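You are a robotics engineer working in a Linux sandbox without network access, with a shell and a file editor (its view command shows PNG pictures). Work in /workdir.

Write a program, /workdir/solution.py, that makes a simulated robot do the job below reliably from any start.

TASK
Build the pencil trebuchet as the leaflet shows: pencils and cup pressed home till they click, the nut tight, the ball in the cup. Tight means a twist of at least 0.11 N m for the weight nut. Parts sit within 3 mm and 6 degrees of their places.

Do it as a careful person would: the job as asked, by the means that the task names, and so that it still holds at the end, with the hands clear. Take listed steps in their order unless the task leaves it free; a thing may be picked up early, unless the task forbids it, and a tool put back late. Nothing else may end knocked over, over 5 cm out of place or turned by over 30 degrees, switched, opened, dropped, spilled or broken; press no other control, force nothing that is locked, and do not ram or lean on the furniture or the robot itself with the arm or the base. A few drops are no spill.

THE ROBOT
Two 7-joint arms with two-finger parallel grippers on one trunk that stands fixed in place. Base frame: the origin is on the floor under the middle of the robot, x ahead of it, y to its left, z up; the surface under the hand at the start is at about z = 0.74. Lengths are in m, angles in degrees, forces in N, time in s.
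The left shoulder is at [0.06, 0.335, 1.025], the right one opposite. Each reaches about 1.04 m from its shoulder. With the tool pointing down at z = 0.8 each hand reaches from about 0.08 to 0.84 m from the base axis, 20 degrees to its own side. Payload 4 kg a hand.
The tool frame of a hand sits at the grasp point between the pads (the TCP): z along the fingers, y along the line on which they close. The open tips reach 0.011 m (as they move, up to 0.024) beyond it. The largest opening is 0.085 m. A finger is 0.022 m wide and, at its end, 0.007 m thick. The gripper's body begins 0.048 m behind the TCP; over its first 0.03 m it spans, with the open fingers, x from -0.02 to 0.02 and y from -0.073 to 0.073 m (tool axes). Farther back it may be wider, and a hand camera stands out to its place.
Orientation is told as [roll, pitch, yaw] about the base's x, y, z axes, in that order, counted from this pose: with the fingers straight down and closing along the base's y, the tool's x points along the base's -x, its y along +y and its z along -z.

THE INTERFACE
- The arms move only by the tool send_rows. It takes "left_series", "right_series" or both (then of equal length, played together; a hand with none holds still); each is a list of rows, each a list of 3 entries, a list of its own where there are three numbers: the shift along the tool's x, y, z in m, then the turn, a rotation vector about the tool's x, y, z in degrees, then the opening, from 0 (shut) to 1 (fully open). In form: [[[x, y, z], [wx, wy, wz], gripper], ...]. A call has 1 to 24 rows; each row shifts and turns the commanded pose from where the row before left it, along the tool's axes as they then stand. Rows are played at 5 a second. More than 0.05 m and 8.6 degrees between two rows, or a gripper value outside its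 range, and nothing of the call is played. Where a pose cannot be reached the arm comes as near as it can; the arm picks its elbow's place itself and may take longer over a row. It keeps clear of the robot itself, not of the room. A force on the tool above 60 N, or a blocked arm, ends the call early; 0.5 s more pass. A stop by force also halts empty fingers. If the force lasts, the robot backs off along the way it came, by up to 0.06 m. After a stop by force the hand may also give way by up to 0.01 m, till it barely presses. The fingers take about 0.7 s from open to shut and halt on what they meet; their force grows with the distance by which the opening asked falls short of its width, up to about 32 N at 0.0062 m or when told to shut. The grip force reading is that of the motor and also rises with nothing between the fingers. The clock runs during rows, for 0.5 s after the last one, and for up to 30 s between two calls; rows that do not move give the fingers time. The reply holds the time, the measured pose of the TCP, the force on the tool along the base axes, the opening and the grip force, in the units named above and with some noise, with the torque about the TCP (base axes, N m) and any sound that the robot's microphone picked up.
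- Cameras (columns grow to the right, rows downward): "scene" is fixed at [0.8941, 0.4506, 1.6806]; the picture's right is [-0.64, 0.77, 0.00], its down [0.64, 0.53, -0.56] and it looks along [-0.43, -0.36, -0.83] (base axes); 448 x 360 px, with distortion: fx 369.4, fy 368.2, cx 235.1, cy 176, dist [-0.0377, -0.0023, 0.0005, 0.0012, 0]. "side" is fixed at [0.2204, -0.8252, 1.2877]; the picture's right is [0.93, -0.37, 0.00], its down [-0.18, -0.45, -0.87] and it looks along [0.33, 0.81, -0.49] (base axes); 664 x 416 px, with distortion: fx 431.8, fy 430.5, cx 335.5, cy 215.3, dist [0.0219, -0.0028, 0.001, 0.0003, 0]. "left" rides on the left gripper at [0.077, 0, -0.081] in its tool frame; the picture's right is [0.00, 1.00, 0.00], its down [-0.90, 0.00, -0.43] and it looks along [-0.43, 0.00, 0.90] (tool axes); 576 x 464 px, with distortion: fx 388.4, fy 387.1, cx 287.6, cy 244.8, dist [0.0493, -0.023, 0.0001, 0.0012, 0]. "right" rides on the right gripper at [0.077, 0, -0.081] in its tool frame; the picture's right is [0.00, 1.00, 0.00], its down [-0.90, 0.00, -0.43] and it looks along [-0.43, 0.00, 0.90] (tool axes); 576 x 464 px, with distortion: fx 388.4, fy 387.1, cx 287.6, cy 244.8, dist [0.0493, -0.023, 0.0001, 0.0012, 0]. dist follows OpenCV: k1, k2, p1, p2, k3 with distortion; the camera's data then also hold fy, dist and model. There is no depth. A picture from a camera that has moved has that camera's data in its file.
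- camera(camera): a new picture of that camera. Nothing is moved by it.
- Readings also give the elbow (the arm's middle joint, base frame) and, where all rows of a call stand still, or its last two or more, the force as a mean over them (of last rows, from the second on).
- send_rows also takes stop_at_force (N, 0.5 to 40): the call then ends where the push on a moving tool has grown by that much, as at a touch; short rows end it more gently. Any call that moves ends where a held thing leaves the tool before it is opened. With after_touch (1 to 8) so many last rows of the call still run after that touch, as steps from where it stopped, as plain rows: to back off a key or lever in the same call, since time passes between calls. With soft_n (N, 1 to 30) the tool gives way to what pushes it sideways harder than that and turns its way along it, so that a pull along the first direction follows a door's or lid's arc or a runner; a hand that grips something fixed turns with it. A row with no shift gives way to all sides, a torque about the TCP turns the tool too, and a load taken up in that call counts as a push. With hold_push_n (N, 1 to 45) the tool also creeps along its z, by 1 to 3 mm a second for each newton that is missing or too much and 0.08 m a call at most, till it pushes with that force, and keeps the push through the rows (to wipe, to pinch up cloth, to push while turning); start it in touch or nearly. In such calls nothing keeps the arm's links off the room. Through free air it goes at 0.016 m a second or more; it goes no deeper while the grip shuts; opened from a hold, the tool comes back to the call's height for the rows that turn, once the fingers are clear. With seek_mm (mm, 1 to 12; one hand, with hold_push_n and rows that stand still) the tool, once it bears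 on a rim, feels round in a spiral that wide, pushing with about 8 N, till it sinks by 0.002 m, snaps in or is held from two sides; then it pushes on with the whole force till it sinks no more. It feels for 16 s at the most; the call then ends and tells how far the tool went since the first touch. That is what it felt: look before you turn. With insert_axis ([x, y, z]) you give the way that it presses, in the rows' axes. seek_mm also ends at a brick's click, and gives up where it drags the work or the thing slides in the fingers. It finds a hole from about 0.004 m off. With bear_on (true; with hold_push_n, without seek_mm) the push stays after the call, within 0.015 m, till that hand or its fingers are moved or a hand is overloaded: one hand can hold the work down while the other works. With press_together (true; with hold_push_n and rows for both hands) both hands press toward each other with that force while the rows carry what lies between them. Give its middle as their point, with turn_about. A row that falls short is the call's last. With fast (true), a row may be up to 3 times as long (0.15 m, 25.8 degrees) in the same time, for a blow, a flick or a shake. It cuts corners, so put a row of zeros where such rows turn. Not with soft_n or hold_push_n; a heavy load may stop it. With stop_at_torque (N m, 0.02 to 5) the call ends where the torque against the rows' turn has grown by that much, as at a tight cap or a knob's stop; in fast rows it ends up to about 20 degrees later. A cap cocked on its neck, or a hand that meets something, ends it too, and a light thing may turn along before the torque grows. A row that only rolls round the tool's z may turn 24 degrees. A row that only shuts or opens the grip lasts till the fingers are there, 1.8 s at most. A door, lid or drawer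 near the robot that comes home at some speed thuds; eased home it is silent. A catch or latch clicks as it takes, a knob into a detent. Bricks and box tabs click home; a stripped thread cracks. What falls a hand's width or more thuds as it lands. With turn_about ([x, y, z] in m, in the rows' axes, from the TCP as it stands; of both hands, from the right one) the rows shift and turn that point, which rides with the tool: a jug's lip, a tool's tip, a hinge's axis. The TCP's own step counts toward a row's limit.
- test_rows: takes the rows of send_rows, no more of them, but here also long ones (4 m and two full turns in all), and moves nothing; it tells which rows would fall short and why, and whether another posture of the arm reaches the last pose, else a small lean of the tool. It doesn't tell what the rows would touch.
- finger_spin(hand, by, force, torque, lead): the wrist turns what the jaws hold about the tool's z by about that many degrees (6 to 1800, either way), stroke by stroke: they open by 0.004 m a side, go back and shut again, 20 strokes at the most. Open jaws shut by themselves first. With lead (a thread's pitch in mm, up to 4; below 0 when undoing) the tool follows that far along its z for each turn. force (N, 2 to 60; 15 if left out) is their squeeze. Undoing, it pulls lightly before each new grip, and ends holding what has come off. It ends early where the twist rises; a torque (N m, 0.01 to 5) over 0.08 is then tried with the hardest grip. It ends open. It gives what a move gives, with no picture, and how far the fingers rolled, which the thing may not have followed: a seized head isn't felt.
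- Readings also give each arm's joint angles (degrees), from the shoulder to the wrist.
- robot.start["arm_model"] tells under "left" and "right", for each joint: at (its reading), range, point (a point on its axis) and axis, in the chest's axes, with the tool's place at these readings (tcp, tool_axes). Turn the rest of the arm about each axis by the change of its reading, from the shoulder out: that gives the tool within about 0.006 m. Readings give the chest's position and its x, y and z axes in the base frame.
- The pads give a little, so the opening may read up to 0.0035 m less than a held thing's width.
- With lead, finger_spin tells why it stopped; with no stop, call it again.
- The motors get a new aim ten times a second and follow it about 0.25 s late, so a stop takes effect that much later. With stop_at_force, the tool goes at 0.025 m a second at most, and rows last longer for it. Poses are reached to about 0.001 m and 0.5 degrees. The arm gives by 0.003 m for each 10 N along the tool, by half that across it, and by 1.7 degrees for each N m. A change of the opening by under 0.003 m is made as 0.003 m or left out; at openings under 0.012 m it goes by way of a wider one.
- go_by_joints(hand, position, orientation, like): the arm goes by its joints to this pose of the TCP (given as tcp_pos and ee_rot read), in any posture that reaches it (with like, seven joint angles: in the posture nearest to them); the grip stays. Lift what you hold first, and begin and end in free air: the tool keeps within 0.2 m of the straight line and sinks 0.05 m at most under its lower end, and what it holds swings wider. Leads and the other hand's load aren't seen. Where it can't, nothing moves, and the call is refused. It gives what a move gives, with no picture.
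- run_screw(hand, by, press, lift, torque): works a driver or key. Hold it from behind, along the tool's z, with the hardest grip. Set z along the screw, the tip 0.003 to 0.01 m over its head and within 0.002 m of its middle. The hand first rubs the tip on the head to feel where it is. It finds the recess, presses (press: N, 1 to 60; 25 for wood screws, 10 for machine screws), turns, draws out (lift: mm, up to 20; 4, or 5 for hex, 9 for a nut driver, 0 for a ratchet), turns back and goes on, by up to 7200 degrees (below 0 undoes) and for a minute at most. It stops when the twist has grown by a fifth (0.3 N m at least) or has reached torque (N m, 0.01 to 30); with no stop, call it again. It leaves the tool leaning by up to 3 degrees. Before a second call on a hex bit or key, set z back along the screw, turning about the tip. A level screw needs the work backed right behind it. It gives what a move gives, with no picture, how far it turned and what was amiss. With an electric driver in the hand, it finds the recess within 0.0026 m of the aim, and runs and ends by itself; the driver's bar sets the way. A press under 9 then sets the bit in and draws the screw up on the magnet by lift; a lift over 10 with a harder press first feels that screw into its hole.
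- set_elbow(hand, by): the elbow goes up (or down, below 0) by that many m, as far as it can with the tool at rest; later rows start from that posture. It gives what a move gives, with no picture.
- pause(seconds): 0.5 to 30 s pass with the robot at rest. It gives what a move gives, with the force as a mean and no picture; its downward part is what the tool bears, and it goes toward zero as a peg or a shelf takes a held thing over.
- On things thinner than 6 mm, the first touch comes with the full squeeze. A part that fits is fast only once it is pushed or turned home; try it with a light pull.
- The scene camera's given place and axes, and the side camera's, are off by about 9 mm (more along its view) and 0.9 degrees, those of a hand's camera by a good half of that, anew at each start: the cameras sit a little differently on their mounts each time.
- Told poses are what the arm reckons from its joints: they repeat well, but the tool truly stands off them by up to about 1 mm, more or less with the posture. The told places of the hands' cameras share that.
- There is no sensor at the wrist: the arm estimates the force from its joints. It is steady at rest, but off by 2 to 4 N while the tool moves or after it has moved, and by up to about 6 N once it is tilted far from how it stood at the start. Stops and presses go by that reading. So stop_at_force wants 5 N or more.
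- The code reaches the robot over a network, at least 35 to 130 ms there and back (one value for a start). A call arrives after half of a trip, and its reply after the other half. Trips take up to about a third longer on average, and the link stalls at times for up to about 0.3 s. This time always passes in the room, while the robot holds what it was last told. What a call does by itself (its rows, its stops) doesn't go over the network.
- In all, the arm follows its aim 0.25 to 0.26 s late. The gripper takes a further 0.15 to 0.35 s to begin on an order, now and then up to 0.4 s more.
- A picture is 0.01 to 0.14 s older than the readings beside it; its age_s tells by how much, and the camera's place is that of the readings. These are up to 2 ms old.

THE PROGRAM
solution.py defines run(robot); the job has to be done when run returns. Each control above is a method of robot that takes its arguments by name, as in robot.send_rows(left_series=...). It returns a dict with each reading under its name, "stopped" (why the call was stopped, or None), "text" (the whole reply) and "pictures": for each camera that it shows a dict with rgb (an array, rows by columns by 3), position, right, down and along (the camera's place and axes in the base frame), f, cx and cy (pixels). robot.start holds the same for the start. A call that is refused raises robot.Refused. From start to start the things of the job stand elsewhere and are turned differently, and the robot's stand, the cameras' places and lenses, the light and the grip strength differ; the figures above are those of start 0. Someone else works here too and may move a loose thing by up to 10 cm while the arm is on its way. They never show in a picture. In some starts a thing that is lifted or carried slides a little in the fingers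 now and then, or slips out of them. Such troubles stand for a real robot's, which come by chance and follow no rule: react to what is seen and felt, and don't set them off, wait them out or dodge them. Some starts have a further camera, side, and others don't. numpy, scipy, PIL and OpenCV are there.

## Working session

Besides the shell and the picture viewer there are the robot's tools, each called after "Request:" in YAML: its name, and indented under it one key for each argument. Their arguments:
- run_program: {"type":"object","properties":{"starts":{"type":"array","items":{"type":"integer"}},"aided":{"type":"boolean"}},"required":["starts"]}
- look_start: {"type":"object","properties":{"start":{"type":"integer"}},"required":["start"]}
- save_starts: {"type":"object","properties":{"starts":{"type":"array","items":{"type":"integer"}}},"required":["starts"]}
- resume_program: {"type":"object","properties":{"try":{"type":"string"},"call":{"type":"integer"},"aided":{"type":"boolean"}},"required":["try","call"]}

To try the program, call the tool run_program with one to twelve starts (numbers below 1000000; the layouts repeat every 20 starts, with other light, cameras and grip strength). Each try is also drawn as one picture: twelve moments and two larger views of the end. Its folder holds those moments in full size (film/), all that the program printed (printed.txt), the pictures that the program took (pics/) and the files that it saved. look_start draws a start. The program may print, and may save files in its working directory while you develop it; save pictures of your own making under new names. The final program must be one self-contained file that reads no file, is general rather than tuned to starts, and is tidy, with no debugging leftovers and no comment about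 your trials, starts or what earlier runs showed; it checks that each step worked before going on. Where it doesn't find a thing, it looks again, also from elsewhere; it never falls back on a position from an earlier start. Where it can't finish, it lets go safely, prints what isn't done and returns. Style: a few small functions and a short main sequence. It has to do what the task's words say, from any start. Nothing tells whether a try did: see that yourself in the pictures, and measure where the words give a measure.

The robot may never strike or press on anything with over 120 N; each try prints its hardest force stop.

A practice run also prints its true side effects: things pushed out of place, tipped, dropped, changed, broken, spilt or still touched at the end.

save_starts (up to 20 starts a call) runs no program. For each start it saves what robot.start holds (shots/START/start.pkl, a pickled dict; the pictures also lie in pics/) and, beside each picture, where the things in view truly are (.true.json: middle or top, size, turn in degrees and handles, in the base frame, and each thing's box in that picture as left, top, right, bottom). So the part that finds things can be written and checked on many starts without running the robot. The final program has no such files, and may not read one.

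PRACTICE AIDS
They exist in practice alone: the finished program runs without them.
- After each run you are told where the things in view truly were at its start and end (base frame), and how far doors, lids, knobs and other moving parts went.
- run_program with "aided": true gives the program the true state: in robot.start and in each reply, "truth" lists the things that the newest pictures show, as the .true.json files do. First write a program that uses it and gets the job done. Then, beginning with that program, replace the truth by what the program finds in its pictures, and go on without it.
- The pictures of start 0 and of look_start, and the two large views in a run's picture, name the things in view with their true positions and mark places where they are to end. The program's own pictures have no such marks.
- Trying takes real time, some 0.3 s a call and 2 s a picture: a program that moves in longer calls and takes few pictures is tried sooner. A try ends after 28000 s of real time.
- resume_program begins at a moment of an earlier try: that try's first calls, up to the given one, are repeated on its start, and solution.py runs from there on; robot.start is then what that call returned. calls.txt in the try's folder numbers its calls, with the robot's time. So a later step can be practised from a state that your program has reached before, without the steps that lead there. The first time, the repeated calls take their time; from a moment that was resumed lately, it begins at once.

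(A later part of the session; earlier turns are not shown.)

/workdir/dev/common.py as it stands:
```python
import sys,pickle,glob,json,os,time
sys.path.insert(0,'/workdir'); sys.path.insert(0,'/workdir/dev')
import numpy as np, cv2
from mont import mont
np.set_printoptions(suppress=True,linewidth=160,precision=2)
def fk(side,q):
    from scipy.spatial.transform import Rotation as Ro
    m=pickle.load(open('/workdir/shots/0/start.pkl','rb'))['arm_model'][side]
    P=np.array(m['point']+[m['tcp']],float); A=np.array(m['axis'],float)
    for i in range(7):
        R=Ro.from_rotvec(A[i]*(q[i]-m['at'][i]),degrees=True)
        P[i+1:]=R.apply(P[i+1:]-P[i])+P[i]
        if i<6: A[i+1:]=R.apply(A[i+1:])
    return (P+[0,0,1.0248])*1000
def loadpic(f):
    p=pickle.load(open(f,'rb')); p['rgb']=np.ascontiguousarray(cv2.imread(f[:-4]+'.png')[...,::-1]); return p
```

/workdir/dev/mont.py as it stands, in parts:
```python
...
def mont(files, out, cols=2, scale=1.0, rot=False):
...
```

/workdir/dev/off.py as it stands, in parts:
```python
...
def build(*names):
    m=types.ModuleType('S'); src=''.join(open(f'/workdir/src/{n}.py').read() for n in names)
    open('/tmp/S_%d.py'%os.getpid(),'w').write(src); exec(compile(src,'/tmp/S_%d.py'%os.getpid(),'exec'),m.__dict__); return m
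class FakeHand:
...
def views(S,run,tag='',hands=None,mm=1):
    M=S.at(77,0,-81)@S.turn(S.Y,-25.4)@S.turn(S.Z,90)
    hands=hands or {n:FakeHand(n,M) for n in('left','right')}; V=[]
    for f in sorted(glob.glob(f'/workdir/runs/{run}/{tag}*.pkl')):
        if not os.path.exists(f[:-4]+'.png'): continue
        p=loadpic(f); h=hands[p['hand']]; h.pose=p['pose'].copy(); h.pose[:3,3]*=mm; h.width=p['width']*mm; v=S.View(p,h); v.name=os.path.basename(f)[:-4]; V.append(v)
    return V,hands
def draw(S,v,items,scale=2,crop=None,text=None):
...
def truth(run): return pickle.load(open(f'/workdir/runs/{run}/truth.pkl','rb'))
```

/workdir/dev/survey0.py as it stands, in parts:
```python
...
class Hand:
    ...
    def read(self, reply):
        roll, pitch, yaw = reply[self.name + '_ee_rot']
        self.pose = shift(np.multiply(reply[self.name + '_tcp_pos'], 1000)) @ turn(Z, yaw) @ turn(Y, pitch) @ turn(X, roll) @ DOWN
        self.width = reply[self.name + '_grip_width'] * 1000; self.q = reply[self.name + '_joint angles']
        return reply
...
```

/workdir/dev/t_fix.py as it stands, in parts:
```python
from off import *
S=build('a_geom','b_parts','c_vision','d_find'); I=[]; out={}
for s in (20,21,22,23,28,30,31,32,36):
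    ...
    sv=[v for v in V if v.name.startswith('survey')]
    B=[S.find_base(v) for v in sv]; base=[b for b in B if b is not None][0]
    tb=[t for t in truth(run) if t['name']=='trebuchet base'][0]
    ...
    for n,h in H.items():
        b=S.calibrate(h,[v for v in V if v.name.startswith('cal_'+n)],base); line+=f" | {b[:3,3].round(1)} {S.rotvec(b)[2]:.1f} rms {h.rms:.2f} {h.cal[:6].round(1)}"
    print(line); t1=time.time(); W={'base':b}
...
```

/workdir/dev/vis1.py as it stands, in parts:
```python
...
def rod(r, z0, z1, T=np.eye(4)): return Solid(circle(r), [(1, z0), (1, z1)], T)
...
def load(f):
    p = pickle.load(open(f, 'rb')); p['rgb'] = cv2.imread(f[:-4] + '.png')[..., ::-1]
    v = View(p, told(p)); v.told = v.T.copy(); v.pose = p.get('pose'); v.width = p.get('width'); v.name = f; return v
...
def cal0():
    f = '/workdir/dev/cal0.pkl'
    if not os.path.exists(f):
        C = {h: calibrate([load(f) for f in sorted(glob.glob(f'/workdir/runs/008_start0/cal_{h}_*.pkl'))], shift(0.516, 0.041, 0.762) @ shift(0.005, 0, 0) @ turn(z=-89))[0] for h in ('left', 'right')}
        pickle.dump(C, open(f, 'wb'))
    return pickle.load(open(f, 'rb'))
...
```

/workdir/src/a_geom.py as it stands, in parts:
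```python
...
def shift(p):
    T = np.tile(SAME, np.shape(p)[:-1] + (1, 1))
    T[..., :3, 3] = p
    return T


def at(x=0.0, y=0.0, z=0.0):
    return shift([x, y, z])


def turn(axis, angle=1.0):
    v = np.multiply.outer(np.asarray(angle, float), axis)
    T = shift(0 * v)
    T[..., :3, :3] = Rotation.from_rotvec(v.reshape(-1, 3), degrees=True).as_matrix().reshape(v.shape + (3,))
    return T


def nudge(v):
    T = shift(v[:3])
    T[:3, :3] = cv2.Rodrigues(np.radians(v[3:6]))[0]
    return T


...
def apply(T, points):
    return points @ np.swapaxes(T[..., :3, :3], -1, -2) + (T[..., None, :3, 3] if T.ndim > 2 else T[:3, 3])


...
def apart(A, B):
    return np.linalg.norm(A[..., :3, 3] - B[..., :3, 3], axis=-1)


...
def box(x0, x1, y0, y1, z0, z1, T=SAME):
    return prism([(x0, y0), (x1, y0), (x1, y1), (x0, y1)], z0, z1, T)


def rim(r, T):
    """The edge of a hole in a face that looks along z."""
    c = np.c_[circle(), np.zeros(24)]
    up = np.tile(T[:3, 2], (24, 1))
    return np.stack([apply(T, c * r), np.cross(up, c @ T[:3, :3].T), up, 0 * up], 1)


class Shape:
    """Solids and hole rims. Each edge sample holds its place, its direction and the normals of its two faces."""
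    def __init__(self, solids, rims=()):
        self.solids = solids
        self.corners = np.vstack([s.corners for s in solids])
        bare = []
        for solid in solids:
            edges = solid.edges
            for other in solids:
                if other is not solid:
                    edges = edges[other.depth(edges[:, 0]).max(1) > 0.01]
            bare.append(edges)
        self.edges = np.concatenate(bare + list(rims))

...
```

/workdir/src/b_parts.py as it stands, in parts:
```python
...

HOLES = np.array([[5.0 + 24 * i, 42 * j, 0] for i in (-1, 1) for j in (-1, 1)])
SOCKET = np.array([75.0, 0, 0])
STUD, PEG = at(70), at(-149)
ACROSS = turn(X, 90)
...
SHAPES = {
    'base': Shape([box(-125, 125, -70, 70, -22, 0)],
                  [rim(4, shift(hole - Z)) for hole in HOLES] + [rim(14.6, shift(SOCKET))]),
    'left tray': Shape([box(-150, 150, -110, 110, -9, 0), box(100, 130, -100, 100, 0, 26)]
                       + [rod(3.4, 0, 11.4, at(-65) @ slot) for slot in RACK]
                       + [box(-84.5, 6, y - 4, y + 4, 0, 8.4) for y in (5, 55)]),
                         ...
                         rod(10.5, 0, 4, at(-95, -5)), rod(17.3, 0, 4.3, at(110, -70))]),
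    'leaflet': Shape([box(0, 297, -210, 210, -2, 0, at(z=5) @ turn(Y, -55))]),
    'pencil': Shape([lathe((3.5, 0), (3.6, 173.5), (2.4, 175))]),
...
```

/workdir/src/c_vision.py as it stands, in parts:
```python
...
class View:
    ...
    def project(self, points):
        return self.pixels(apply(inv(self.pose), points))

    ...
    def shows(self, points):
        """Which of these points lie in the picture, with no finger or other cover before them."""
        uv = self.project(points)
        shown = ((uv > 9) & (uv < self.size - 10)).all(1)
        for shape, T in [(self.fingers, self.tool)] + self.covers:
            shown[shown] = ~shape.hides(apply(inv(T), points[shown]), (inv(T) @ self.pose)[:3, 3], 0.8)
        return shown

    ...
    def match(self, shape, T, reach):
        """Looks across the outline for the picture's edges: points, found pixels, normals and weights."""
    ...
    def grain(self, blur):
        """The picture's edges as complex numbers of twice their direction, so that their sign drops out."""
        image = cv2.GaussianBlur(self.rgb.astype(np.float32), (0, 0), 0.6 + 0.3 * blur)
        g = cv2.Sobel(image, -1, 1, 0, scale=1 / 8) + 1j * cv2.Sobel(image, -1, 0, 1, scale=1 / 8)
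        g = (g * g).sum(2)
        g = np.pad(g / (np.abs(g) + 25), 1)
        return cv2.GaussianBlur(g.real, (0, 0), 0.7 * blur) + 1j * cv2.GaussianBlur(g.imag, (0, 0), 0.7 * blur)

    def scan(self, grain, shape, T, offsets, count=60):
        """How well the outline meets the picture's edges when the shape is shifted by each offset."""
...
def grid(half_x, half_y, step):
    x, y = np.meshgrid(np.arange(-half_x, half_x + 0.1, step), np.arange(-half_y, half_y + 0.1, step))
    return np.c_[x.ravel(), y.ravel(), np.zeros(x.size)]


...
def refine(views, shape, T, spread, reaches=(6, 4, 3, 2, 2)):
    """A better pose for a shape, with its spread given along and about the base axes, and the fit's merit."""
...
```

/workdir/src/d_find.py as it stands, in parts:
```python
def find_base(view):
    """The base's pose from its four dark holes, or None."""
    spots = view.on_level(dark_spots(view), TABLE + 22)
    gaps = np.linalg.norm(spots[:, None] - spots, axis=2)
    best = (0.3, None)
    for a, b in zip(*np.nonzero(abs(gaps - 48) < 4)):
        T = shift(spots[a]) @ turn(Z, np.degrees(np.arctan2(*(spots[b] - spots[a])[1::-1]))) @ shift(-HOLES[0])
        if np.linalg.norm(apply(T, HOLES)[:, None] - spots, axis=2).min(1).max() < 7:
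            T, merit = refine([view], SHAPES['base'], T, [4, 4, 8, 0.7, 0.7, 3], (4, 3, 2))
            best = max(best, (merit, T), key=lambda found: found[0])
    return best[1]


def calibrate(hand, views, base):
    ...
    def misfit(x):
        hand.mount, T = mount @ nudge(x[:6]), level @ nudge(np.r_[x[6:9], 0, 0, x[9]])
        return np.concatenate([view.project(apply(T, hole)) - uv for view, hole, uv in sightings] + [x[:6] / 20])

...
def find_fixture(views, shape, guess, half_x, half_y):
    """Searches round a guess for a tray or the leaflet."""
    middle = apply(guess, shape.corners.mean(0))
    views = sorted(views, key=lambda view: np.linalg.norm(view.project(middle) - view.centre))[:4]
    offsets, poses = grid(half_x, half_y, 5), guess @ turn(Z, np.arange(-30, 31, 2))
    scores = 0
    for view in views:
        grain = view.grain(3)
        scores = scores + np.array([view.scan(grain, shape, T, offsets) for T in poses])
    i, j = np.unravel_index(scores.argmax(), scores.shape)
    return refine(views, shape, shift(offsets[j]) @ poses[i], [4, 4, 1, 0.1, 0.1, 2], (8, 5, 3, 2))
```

View /workdir/pics/m1.png

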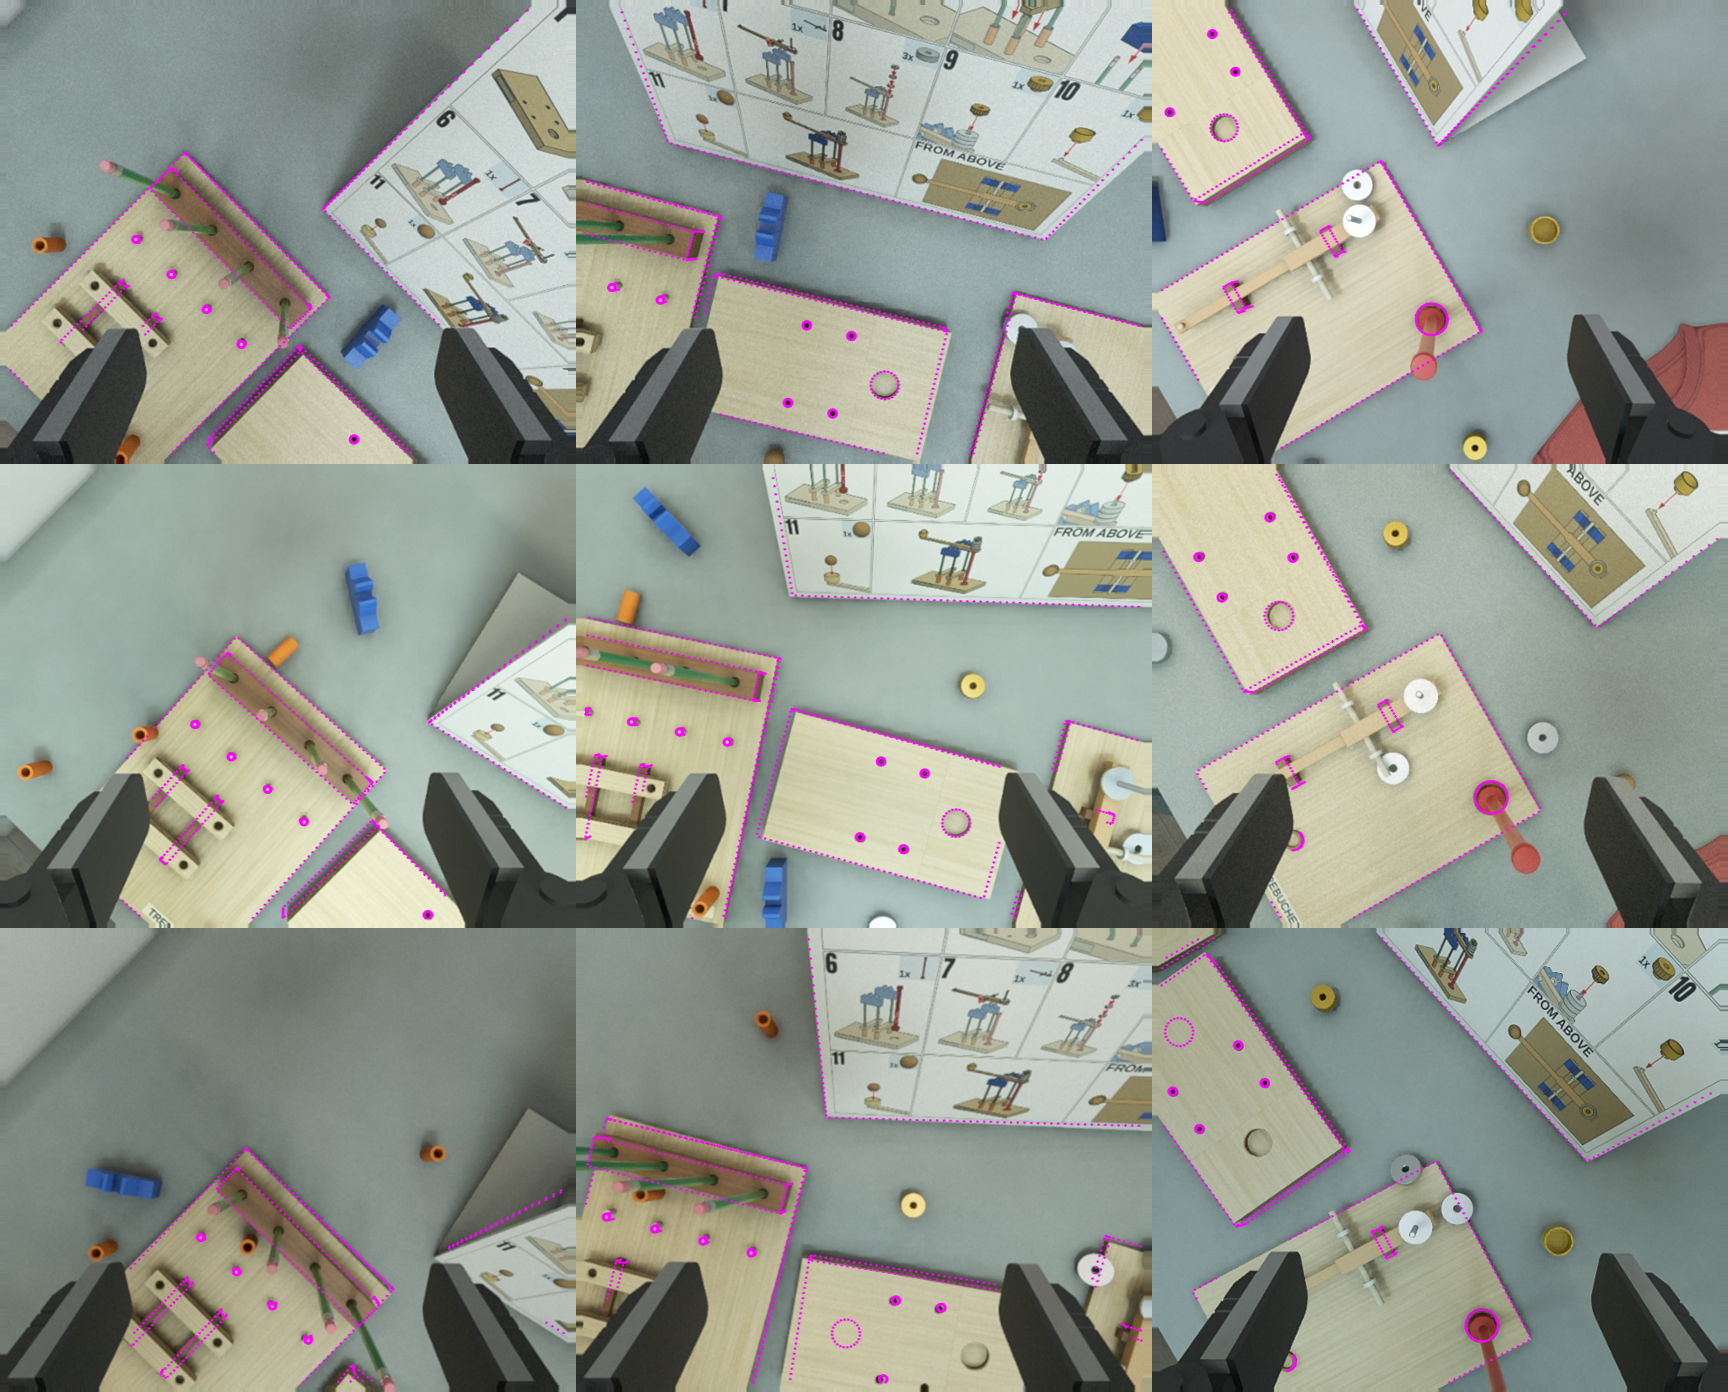

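```bash
cd /workdir/src && python3 - <<'EOF'
s=open('b_parts.py').read()
s=s.replace("[[5.0 + 24 * i, 42 * j, 0]","[[24.0 * i, 42 * j, 0]").replace("SOCKET = np.array([75.0, 0, 0])\nSTUD, PEG = at(70), at(-149)","SOCKET, STUD, PEG = at(70), at(70), at(-149)").replace("rim(14.6, shift(SOCKET))","rim(14.6, SOCKET)")
open('b_parts.py','w').write(s)
s=open('d_find.py').read()
s=s.replace("""            T, merit = refine([view], SHAPES['base'], T, [4, 4, 8, 0.7, 0.7, 3], (4, 3, 2))
            best = max(best, (merit, T), key=lambda found: found[0])
""","""            T, merit = refine([view], SHAPES['base'], T, [4, 4, 8, 0.7, 0.7, 3], (4, 3, 2))
            socket = refine([view], Shape([], [rim(14.6, SOCKET)]), T, [1, 1, 1, 0.1, 0.1, 0.1], (3, 2))[1]
            best = max(best, (min(merit, socket), T), key=lambda found: found[0])
""")
s=s.replace("+ [x[:6] / 20])","+ [x[:6] / [20, 20, 20, 1.5, 1.5, 1.5]])")
open('d_find.py','w').write(s)
s=open('a_geom.py').read()
s=s.replace("        self.corners = np.vstack([s.corners for s in solids])\n","")
open('a_geom.py','w').write(s)
s=open('d_find.py').read()
s=s.replace("shape.corners.mean(0)","shape.edges[:, 0].mean(0) * [1, 1, 0]")
open('d_find.py','w').write(s)
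EOF
cd ../dev; sed -i "s/v.name.startswith('cal_'+n)\]/n in v.name]/; s/B=\[S.find_base(v) for v in sv\]/B=[S.find_base(v) for v in sv]; print([round(S.rotvec(b)[2]) for b in B if b is not None],end='')/" t_fix.py; python3 t_fix.py | grep found
cat >> off.py <<'EOF'
def dims(S,name,build,d0,sets,ps=(3,3,1,.3,.3,2),ds=1.0,reaches=(8,6,4,3,2,2,2),crop=200,scale=3):
    """sets: list of (T, views); shared dimensions"""
    keys=list(d0); cache={}; n=len(sets)
    sets=[(S.refine(V,build(**d0),T,ps,reaches[:4])[0],V) for T,V in sets]
    def model(x):
        k=tuple(x[6*n:])
        if k not in cache: cache[k]=build(**{k:d0[k]+x[6*n+i] for i,k in enumerate(keys)})
        return [(v,cache[k],S.shift(T[:3,3])@S.nudge(x[6*j:6*j+6])@S.shift(-T[:3,3])@T) for j,(T,V) in enumerate(sets) for v in V]
    x,q=S.fit(model,list(ps)*n+list(np.broadcast_to(ds,len(keys))),reaches[2:])
    print(name,'q',round(q,2),{k:round(float(d0[k]+x[6*n+i]),1) for i,k in enumerate(keys)},[(T[:3,3]+x[6*j:6*j+3]).round(1).tolist() for j,(T,V) in enumerate(sets)][:3])
    return [draw(S,v,[(sh,T)],scale,crop) for v,sh,T in model(x)]
def calviews(S,s,tag=''):
    M,W=pickle.load(open('/workdir/dev/fix.pkl','rb'))[s]
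    return views(S,f'011_start{s}',tag,{n:FakeHand(n,m) for n,m in M.items()})[0],W
EOF
cat > t_d2.py <<'EOF'
from off import *
S=build('a_geom','b_parts','c_vision','d_find')
D=[calviews(S,s) for s in (20,23,30,36)]
def near(V,T,n=4): return [v for v in V if v.shows(T[:3,3][None])[0]][:n]
dims(S,'leaflet',lambda a,w,z:S.Shape([S.box(0,297,-w,w,-2,0,S.at(z=z)@S.turn(S.Y,-a))]),dict(a=60,w=210,z=5),[(W['leaflet'],[v for v in V if v.name[-2:] in('04','05')]) for V,W in D],ps=(5,5,.2,.05,.05,2),ds=3,reaches=(14,10,8,6,4,3,2))
dims(S,'base',lambda L,Wd,H,sx,sr,r,d:S.Shape([S.box(-L,L,-Wd,Wd,-H,0)],[S.rim(r,S.shift(h+S.Z*d)) for h in S.HOLES]+[S.rim(sr,S.at(sx))]),dict(L=125,Wd=70,H=22,sx=70,sr=14.6,r=4,d=-1),[(W['base'],[v for v in V if 'cal_'+n in v.name]) for V,W in D[:2] for n in('left','right')])
I=[]
for (V,W),p in [(D[2],(660,172,740)),(D[0],(766,-297,740)),(D[1],(660,-85,740))]:
    for v in V:
        if v.shows(np.array([p],float))[0]:
            u=v.project(np.array(p,float)+[0,0,8]).astype(int); im=cv2.copyMakeBorder(v.rgb[...,::-1],60,60,60,60,0)[u[1]+10:u[1]+110,u[0]+10:u[0]+110]; im=cv2.resize(im,None,fx=2,fy=2,interpolation=cv2.INTER_CUBIC); cv2.putText(im,v.name,(3,14),0,0.45,(0,0,255)); I.append(im)
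mont(I,'/workdir/pics/m1.png',8)
EOF
python3 t_d2.py
```

```text
[-89, -89, -89, -88]20 found 4 true [521.  41. 751.] -89.0 | [521.4  40.5 761.9] -88.9 rms 0.21 [-0.7 -1.5  4.5 -0.4  0.   0.1] | [521.3  40.3 762.1] -89.0 rms 0.19 [  2.    0.6 -10.    0.2  -0.6   0.5]
[-90, -90]21 found 2 true [493. -14. 751.] -90.0 | [492.5 -13.9 761.9] -90.5 rms 0.21 [ 0.2 -0.2  1.2  0.  -0.5  0.5] | [491.6 -13.2 762.3] -90.4 rms 0.96 [-4.7 -3.6  3.5 -0.4  0.2 -0.1]
[-90, -90]22 found 2 true [415.  22. 751.] -90.0 | [414.9  22.  762. ] -89.9 rms 0.24 [ 3.1  4.3 -1.8 -0.4  0.5  0.3] | [414.6  21.4 761.8] -89.9 rms 0.28 [ 0.5 -0.4 -0.3 -0.8  0.3 -0.2]
[-90, -90, -91]23 found 3 true [565. -28. 751.] -90.0 | [564.9 -28.1 762.2] -89.9 rms 0.16 [ 0.7  3.3 -2.7 -0.1 -0.   0.1] | [565.3 -27.6 762.1] -89.9 rms 1.87 [-0.2  4.4  5.4  0.3  0.1 -0.6]
[-87, -87, -87]28 found 3 true [515. -21. 751.] -87.0 | [515.  -22.8 762.1] -86.7 rms 0.41 [ 0.7 -1.7  2.  -0.5  0.   0.1] | [515.  -22.  761.3] -86.8 rms 0.63 [ 0.2 -1.4  7.3  0.1 -0.1  0. ]
[-90, -90, -90]30 found 3 true [565. 122. 751.] -90.0 | [564.6 122.  762.3] -90.0 rms 0.25 [ 2.3  2.9 -7.3  0.3  0.2 -0.2] | [566.1 121.7 761.7] -90.0 rms 0.29 [  2.7  -0.5 -11.9   0.1  -0.4  -0.4]
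[-88, -88, -89]31 found 3 true [530.  -7. 751.] -89.0 | [530.3  -6.4 762. ] -88.5 rms 0.33 [-1.5  3.4 12.1 -0.4  0.3  0. ] | [528.9  -6.4 762.4] -88.6 rms 0.37 [-3.8 -3.  -6.3 -0.5  0.1 -0.1]
[-85, -85]32 found 2 true [501. -65. 751.] -85.0 | [501.2 -65.1 762. ] -84.8 rms 0.25 [ 3.5 -2.7  5.3 -0.3 -0.2 -0.1] | [501.2 -65.2 761.9] -84.7 rms 1.68 [-1.9 -0.6  2.6 -0.2 -0.4 -0.1]
[-94, -94, -93, -93]36 found 4 true [534.  75. 751.] -94.0 | [533.5  74.8 761.9] -93.7 rms 0.28 [ 4.1  0.3 -1.4 -0.2  0.2 -0.4] | [533.4  74.8 762.1] -93.8 rms 0.28 [ 3.  -4.4 -6.8 -0.4 -0.2  0.7]
leaflet q 0.87 {'a': 60.0, 'w': 210.0, 'z': 5.0} [[713.4, 50.2, 740.5], [803.2, -65.0, 741.0], [787.6, 106.0, 740.2]]
base q 0.83 {'L': 125.0, 'Wd': 70.0, 'H': 22.0, 'sx': 70.0, 'sr': 14.6, 'r': 4.0, 'd': -1.0} [[521.4, 40.6, 761.7], [521.3, 40.4, 761.8], [564.9, -28.0, 762.0]]
```

View /workdir/pics/m1.png

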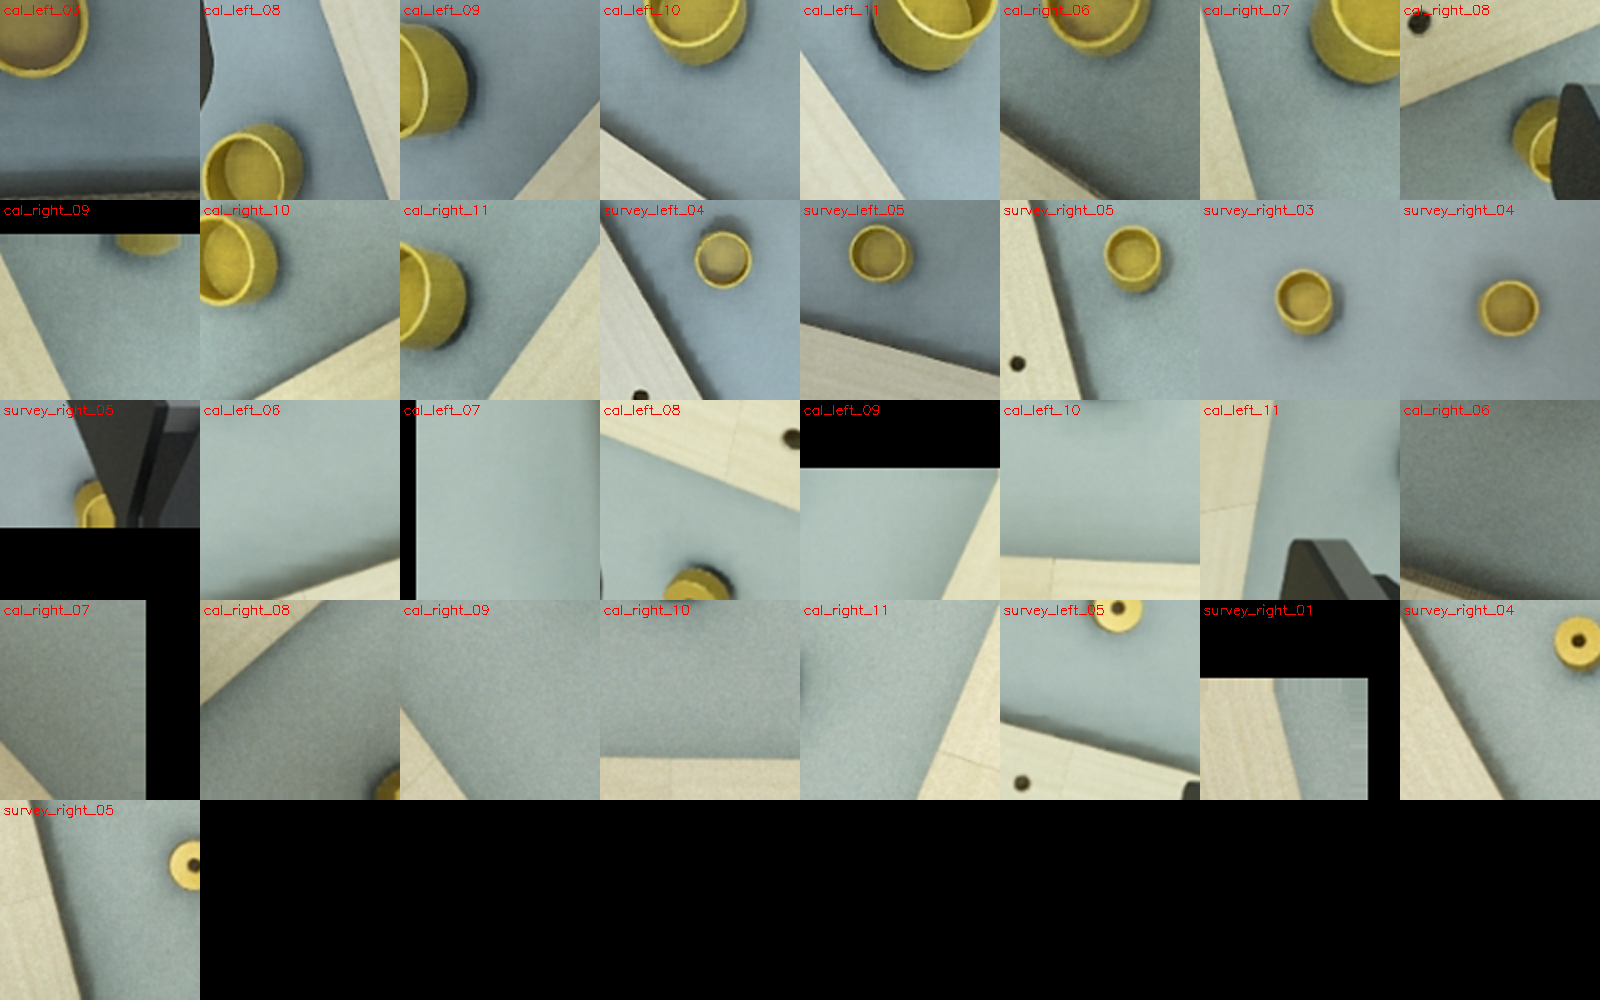

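```bash
cd /workdir/dev; sed -i 's/turn(Y, -55)/turn(Y, -60)/' ../src/b_parts.py; cat > t_d2.py <<'EOF'
from off import *
S=build('a_geom','b_parts','c_vision','d_find')
def near(V,T,d=330): return [v for v in V if v.shows(T[:3,3][None])[0] and S.apart(v.pose,T)<d]
def seek(V,sh,T):
    o=S.grid(30,30,1); sc=sum(v.scan(v.grain(1.5),sh,T,o) for v in V); return S.shift(o[sc.argmax()])@T
V,W=calviews(S,30); T=seek(near(V,S.at(660,172,740),500),S.SHAPES['cup'],S.at(665,180,740)); Vc=near(V,T); print(T[:3,3],len(Vc))
I=dims(S,'cup',lambda R,H,h,r:S.Shape([S.rod(7,0,h),S.rod(R,h,H)],[S.rim(r,S.at(z=H))]),dict(R=15,H=20,h=5,r=13),[(T,Vc)],ps=(3,3,.05,.3,.3,.1),ds=3)[:8]
V,W=calviews(S,23); T2=seek(near(V,S.at(680,-85,740),500),S.SHAPES['nut'],S.at(690,-85,740)); Vn=near(V,T2,500); print(T2[:3,3],len(Vn))
import vis1
C=vis1.cal0(); mm=lambda T:S.shift(T[:3,3]*999)@T
H={n:FakeHand(n,mm(C[n])) for n in C}
V0=views(S,'009_start0','nut_',H,1000)[0]; T3=seek(V0,S.SHAPES['nut'],S.at(573,-469,740))
I+=dims(S,'nut',lambda R,H,h,r,d:S.Shape([S.rod(6.8,0,h),S.rod(R,h,H)],[S.rim(r,S.at(z=H+d))]),dict(R=13,H=14.5,h=5,r=3.3,d=-.7),[(T3,V0),(T2,Vn)],ps=(3,3,.05,.3,.3,.1),ds=2)[:6]
V0=views(S,'009_start0','weight_',H,1000)[0]
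I+=dims(S,'weight',lambda R,H,r,d:S.Shape([S.rod(R,0,H)],[S.rim(r,S.at(z=H+d))]),dict(R=16.7,H=9,r=3.7,d=-1),[(S.at(403,-407,740),V0)],ps=(3,3,.05,.3,.3,.1),ds=2)[:2]
mont(I,'/workdir/pics/m1.png',8)
EOF
python3 t_d2.py
```

```text
[683. 189. 740.] 9
cup q 0.55 {'R': 15.0, 'H': 20.0, 'h': 5.0, 'r': 13.0} [[681.8, 188.3, 740.0]]
[711. -78. 740.] 9
nut q 0.62 {'R': 13.0, 'H': 14.5, 'h': 5.0, 'r': 3.3, 'd': -0.7} [[579.1, -467.9, 740.0], [710.9, -78.5, 739.9]]
weight q 0.69 {'R': 16.7, 'H': 9.0, 'r': 3.7, 'd': -1.0} [[402.2, -406.0, 740.0]]
```

View /workdir/pics/m1.png

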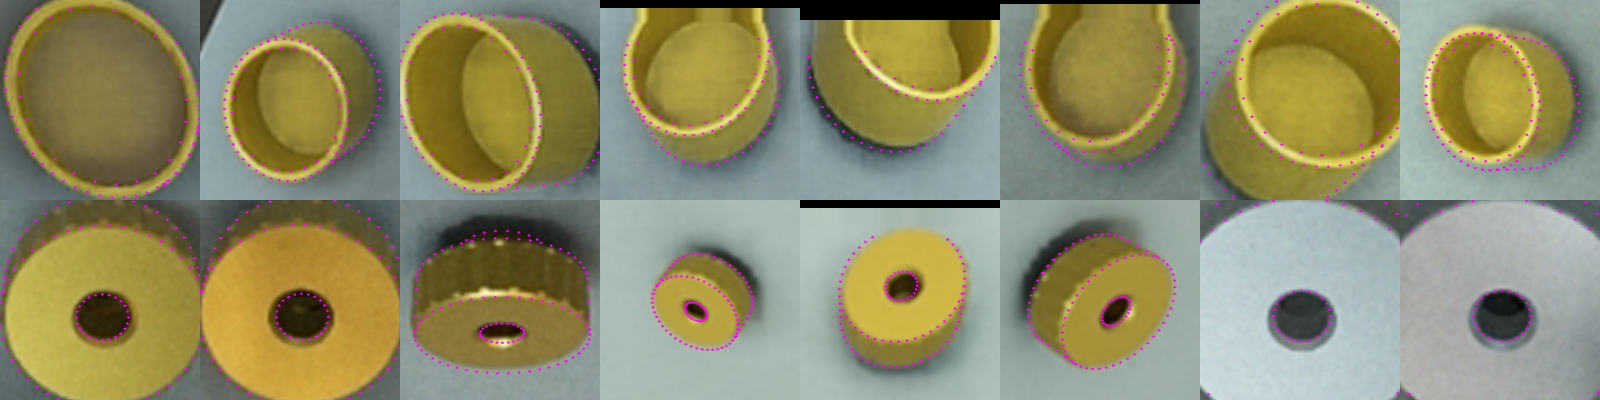

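```bash
cd /workdir/dev; python3 - <<'EOF'
s=open('off.py').read()
i=s.index("    x,q=S.fit(model,list(ps)*n"); j=s.index("    print(name,'q'")
s=s[:i]+'''    from scipy.spatial import cKDTree
    sg=np.array(list(ps)*n+list(np.broadcast_to(ds,len(keys))),float); x=np.zeros(len(sg)); E=np.eye(len(sg))
    for reach in list(reaches[2:])+[2,2]:
        M=[]
        for v,sh,T in model(x*sg):
            P,uv,nn,w=v.match(sh,T,reach); M.append((cKDTree(sh.edges[:,0]).query(P)[1],uv,nn,w,len(sh.edges)))
        w0=np.concatenate([m[3] for m in M])
        def res(x): return np.concatenate([np.sum((v.project(S.apply(T,sh.edges[np.minimum(m[0],len(sh.edges)-1),0]))-m[1])*m[2],1) for (v,sh,T),m in zip(model(x*sg),M)])
        r=res(x); J=np.stack([(res(x+1e-5*e)-r)/1e-5 for e in E],1); J[:,np.abs(J).max(0)>1e3]=0; dx=0*x
        for _ in range(6):
            w=.25*w0/(1+((r+J@dx)/(.3*reach))**2); dx=-np.linalg.solve(J.T*w@J+E,J.T*w@r+x)
        x+=dx
    q=np.mean(w0*np.exp(-(r+J@dx)**2)); x=x*sg
'''+s[j:]
open('off.py','w').write(s)
EOF
sed -i 's/dict(R=15,H=20,h=5,r=13)/dict(R=15.1,H=22,h=6,r=13)/' t_d2.py
cat >> t_d2.py <<'EOF'
Tc=S.at(681.8,188.3,740)
dims(S,'floor',lambda r,z:S.Shape([],[S.rim(r,S.at(z=z))]),dict(r=13,z=9),[(Tc,Vc[:3]+Vc[6:])],ps=(.3,.3,.01,.01,.01,.01),ds=[.2,3])
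D=[calviews(S,s) for s in (20,23,30,36)]
dims(S,'leaflet',lambda a,w,z:S.Shape([S.box(0,297,-w,w,-2,0,S.at(z=z)@S.turn(S.Y,-a))]),dict(a=60,w=210.1,z=5),[(W['leaflet'],[v for v in V if v.name[-2:] in('04','05')]) for V,W in D],ps=(5,5,.2,.05,.05,2),ds=3)
dims(S,'base',lambda L,Wd,H,sx,sr,r,d:S.Shape([S.box(-L,L,-Wd,Wd,-H,0)],[S.rim(r,S.shift(h+S.Z*d)) for h in S.HOLES]+[S.rim(sr,S.at(sx))]),dict(L=125,Wd=70,H=22,sx=70,sr=14.6,r=4,d=-1),[(W['base'],[v for v in V if 'cal_'+n in v.name]) for V,W in D[:2] for n in('left','right')])
EOF
python3 t_d2.py
```

```text
[683. 189. 740.] 9
cup q 0.69 {'R': 14.1, 'H': 20.4, 'h': 6.5, 'r': 14.1} [[682.0, 187.4, 740.0]]
[711. -78. 740.] 9
nut q 0.75 {'R': 12.9, 'H': 13.6, 'h': 5.0, 'r': 3.4, 'd': -0.5} [[579.2, -468.0, 740.0], [711.2, -78.5, 740.0]]
weight q 0.71 {'R': 16.7, 'H': 9.1, 'r': 3.6, 'd': -1.1} [[402.2, -406.0, 740.0]]
floor q 0.38 {'r': 13.1, 'z': 9.2} [[681.8, 188.3, 740.0]]
leaflet q 0.89 {'a': 60.0, 'w': 210.2, 'z': 4.9} [[713.4, 50.1, 740.5], [803.3, -65.1, 740.9], [787.6, 106.1, 740.1]]
base q 0.89 {'L': 125.0, 'Wd': 70.0, 'H': 20.3, 'sx': 69.6, 'sr': 14.6, 'r': 4.2, 'd': -0.9} [[521.4, 40.6, 761.7], [521.3, 40.4, 761.8], [564.9, -28.1, 761.9]]
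```

View /workdir/pics/m1.png

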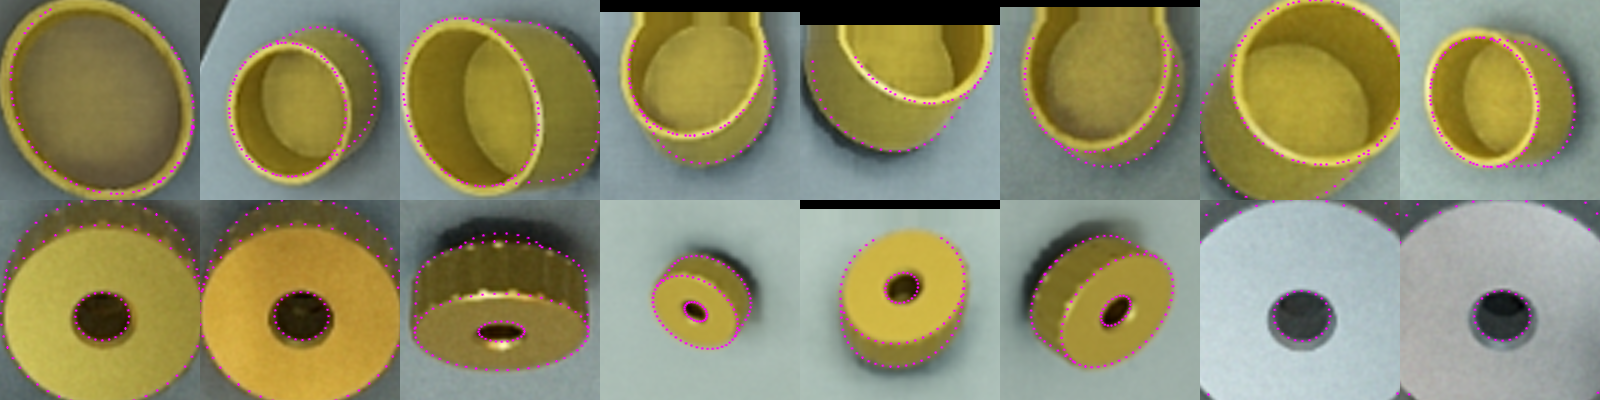

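```bash
cd /workdir/dev; cat > t_d3.py <<'EOF'
from off import *
S=build('a_geom','b_parts','c_vision','d_find')
V,W=calviews(S,30); T=S.at(681.8,188.3,740); Vc=[v for v in V if v.shows(T[:3,3][None])[0] and S.apart(v.pose,T)<330]
G=[v.grain(.7) for v in Vc]; o=S.grid(3,3,.25); res=[]
for H in np.arange(19,25,.5):
  for R in (14.5,15,15.5):
    for r in (12.5,13,13.5):
        sh=S.Shape([S.rod(R,H-.1,H)],[S.rim(r,S.at(z=H))])
        sc=[sum(v.scan(g,sh,T,o) for v,g in zip(Vc,G) if n in v.name).max() for n in('left','right')]; res.append((round(sum(sc),2),H,R,r))
print(sorted(res)[-6:]); H,R,r=sorted(res)[-1][1:]
I=dims(S,'cup',lambda R,H,h,r:S.Shape([S.rod(7,0,h),S.rod(R,h,H)],[S.rim(r,S.at(z=H))]),dict(R=R,H=H,h=6.5,r=r),[(S.shift(o[sum(v.scan(v.grain(.7),S.Shape([S.rod(R,6.5,H)],[S.rim(r,S.at(z=H))]),T,o) for v in Vc if n in v.name).argmax()])@T,[v for v in Vc if n in v.name]) for n in('left','right')],ps=(.5,.5,.05,.1,.1,.1),ds=[.3,.5,2,.3],reaches=(2,2,2,2,2))[:8]
mont(I,'/workdir/pics/m1.png',8)
# colours
import colorsys
C={}
for s in (20,21,22,23,28,30,31,32,36):
    V,W=calviews(S,s,'survey'); tr=truth(f'011_start{s}')
    pts=[(t['name'].split()[-1],np.array(t['centre'])*1000) for t in tr if t['name'].split()[-1] in('grip','block','prop','ball','pencil','brace')]
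    pts+=[('weight',np.array(t['centre'])*1000+[10,0,4]) for t in tr if 'weight' in t['name']]+[('wood',S.apply(W['base'],np.array([-70.,0,0]))),('arm',S.apply(W['right tray'],np.array([50.,60,23])))]
    if s==30: pts+=[('cup',np.array([682,188,755.]))]
    if s==20: pts+=[('cup',np.array([766,-297,755.])),('nut',np.array([587,-468,753.]))]
    if s==23: pts+=[('nut',np.array([719,-78,753.]))]
    for n in('left','right'):
        Vh=[v for v in V if n in v.name]
        px=np.concatenate([v.rgb[::8,::8].reshape(-1,3) for v in Vh]).astype(float); 
        ref=[]
        for v in Vh:
            for p in S.apply(W['base'],S.grid(200,150,10))-[0,0,22]:
                pass
            P=S.apply(W['base'],S.grid(100,60,10)); P=P[v.shows(P)]
            if len(P)>30: u=v.project(P).astype(int); ref.append(np.median(v.rgb[u[:,1],u[:,0]],0))
        ref=np.mean(ref,0); C.setdefault('raw',[]).append(ref)
        for v in Vh:
            for k,p in pts:
                if v.shows(p[None])[0]:
                    u=v.project(p).astype(int); c=np.median(v.rgb[u[1]-1:u[1]+2,u[0]-1:u[0]+2].reshape(-1,3),0)
                    for tag,cc in(('',c),('_n',c/ref*[210,200,165])):
                        h=colorsys.rgb_to_hsv(*(cc/255)); C.setdefault(k+tag,[]).append([(h[0]*360+60)%360-60,h[1]*100,h[2]*100])
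for k in sorted(C): print(k.ljust(9),len(C[k]),*[np.percentile(np.array(C[k])[:,i],[3,15,50,85,97]).round().astype(int) for i in range(3)])
EOF
python3 t_d3.py
```

```text
[(np.float64(7.57), np.float64(20.0), 15, 13), (np.float64(7.57), np.float64(20.5), 15, 13), (np.float64(7.58), np.float64(21.0), 15, 13.5), (np.float64(7.61), np.float64(19.5), 15, 13.5), (np.float64(7.63), np.float64(20.0), 15, 13.5), (np.float64(7.64), np.float64(20.5), 15, 13.5)]
cup q 0.89 {'R': 14.9, 'H': 20.1, 'h': 6.8, 'r': 13.4} [[681.7, 188.3, 740.0], [683.1, 187.8, 740.0]]
arm       34 [38 39 42 45 47] [22 25 31 34 37] [60 71 77 86 89]
arm_n     34 [38 39 40 41 41] [27 30 34 37 39] [75 77 81 84 86]
ball      30 [38 40 42 45 45] [37 38 41 43 46] [48 58 63 72 77]
ball_n    30 [38 38 39 41 42] [42 43 44 46 47] [58 62 67 70 75]
block     57 [213 215 218 222 223] [45 50 58 69 75] [40 52 64 74 85]
block_n   57 [212 214 218 221 223] [43 45 56 67 72] [43 50 60 71 80]
brace     60 [46 48 53 60 64] [13 15 17 21 24] [63 69 75 84 89]
brace_n   60 [44 46 47 48 49] [21 22 23 25 26] [71 75 79 86 87]
cup       5 [48 48 50 52 52] [44 51 60 62 62] [57 58 65 69 70]
cup_n     5 [46 46 47 48 48] [52 58 63 65 65] [57 59 62 70 72]
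grip      124 [ 8 25 28 31 33] [ 61  65  75  82 100] [ 9 43 64 78 89]
grip_n    124 [ 7 25 28 30 32] [ 64  68  77  83 100] [10 43 66 80 85]
nut       6 [47 47 49 51 53] [30 43 51 61 65] [69 81 90 92 96]
nut_n     6 [46 46 47 50 51] [35 47 54 63 67] [65 77 85 90 92]
pencil    19 [ 32  87  98 136 139] [30 34 38 44 48] [33 34 38 46 66]
pencil_n  19 [ 38  80  92 131 135] [32 35 39 45 48] [34 35 40 44 67]
prop      20 [ 4  7 10 16 18] [36 40 50 60 62] [44 46 51 63 74]
prop_n    20 [ 6  8 11 16 19] [39 43 53 62 66] [47 50 56 62 72]
raw       18 [174 192 201 218 227] [172 187 198 212 225] [144 156 169 183 192]
weight    93 [ 23 104 183 197 210] [ 0  2  6 10 14] [51 67 81 94 99]
weight_n  93 [ 33  44 113 175 197] [ 1  3  4  7 11] [ 57  65  82  93 100]
wood      50 [46 48 54 62 69] [11 14 17 21 22] [65 72 80 86 93]
wood_n    50 [45 46 47 48 50] [19 20 22 24 26] [74 78 82 86 90]
```

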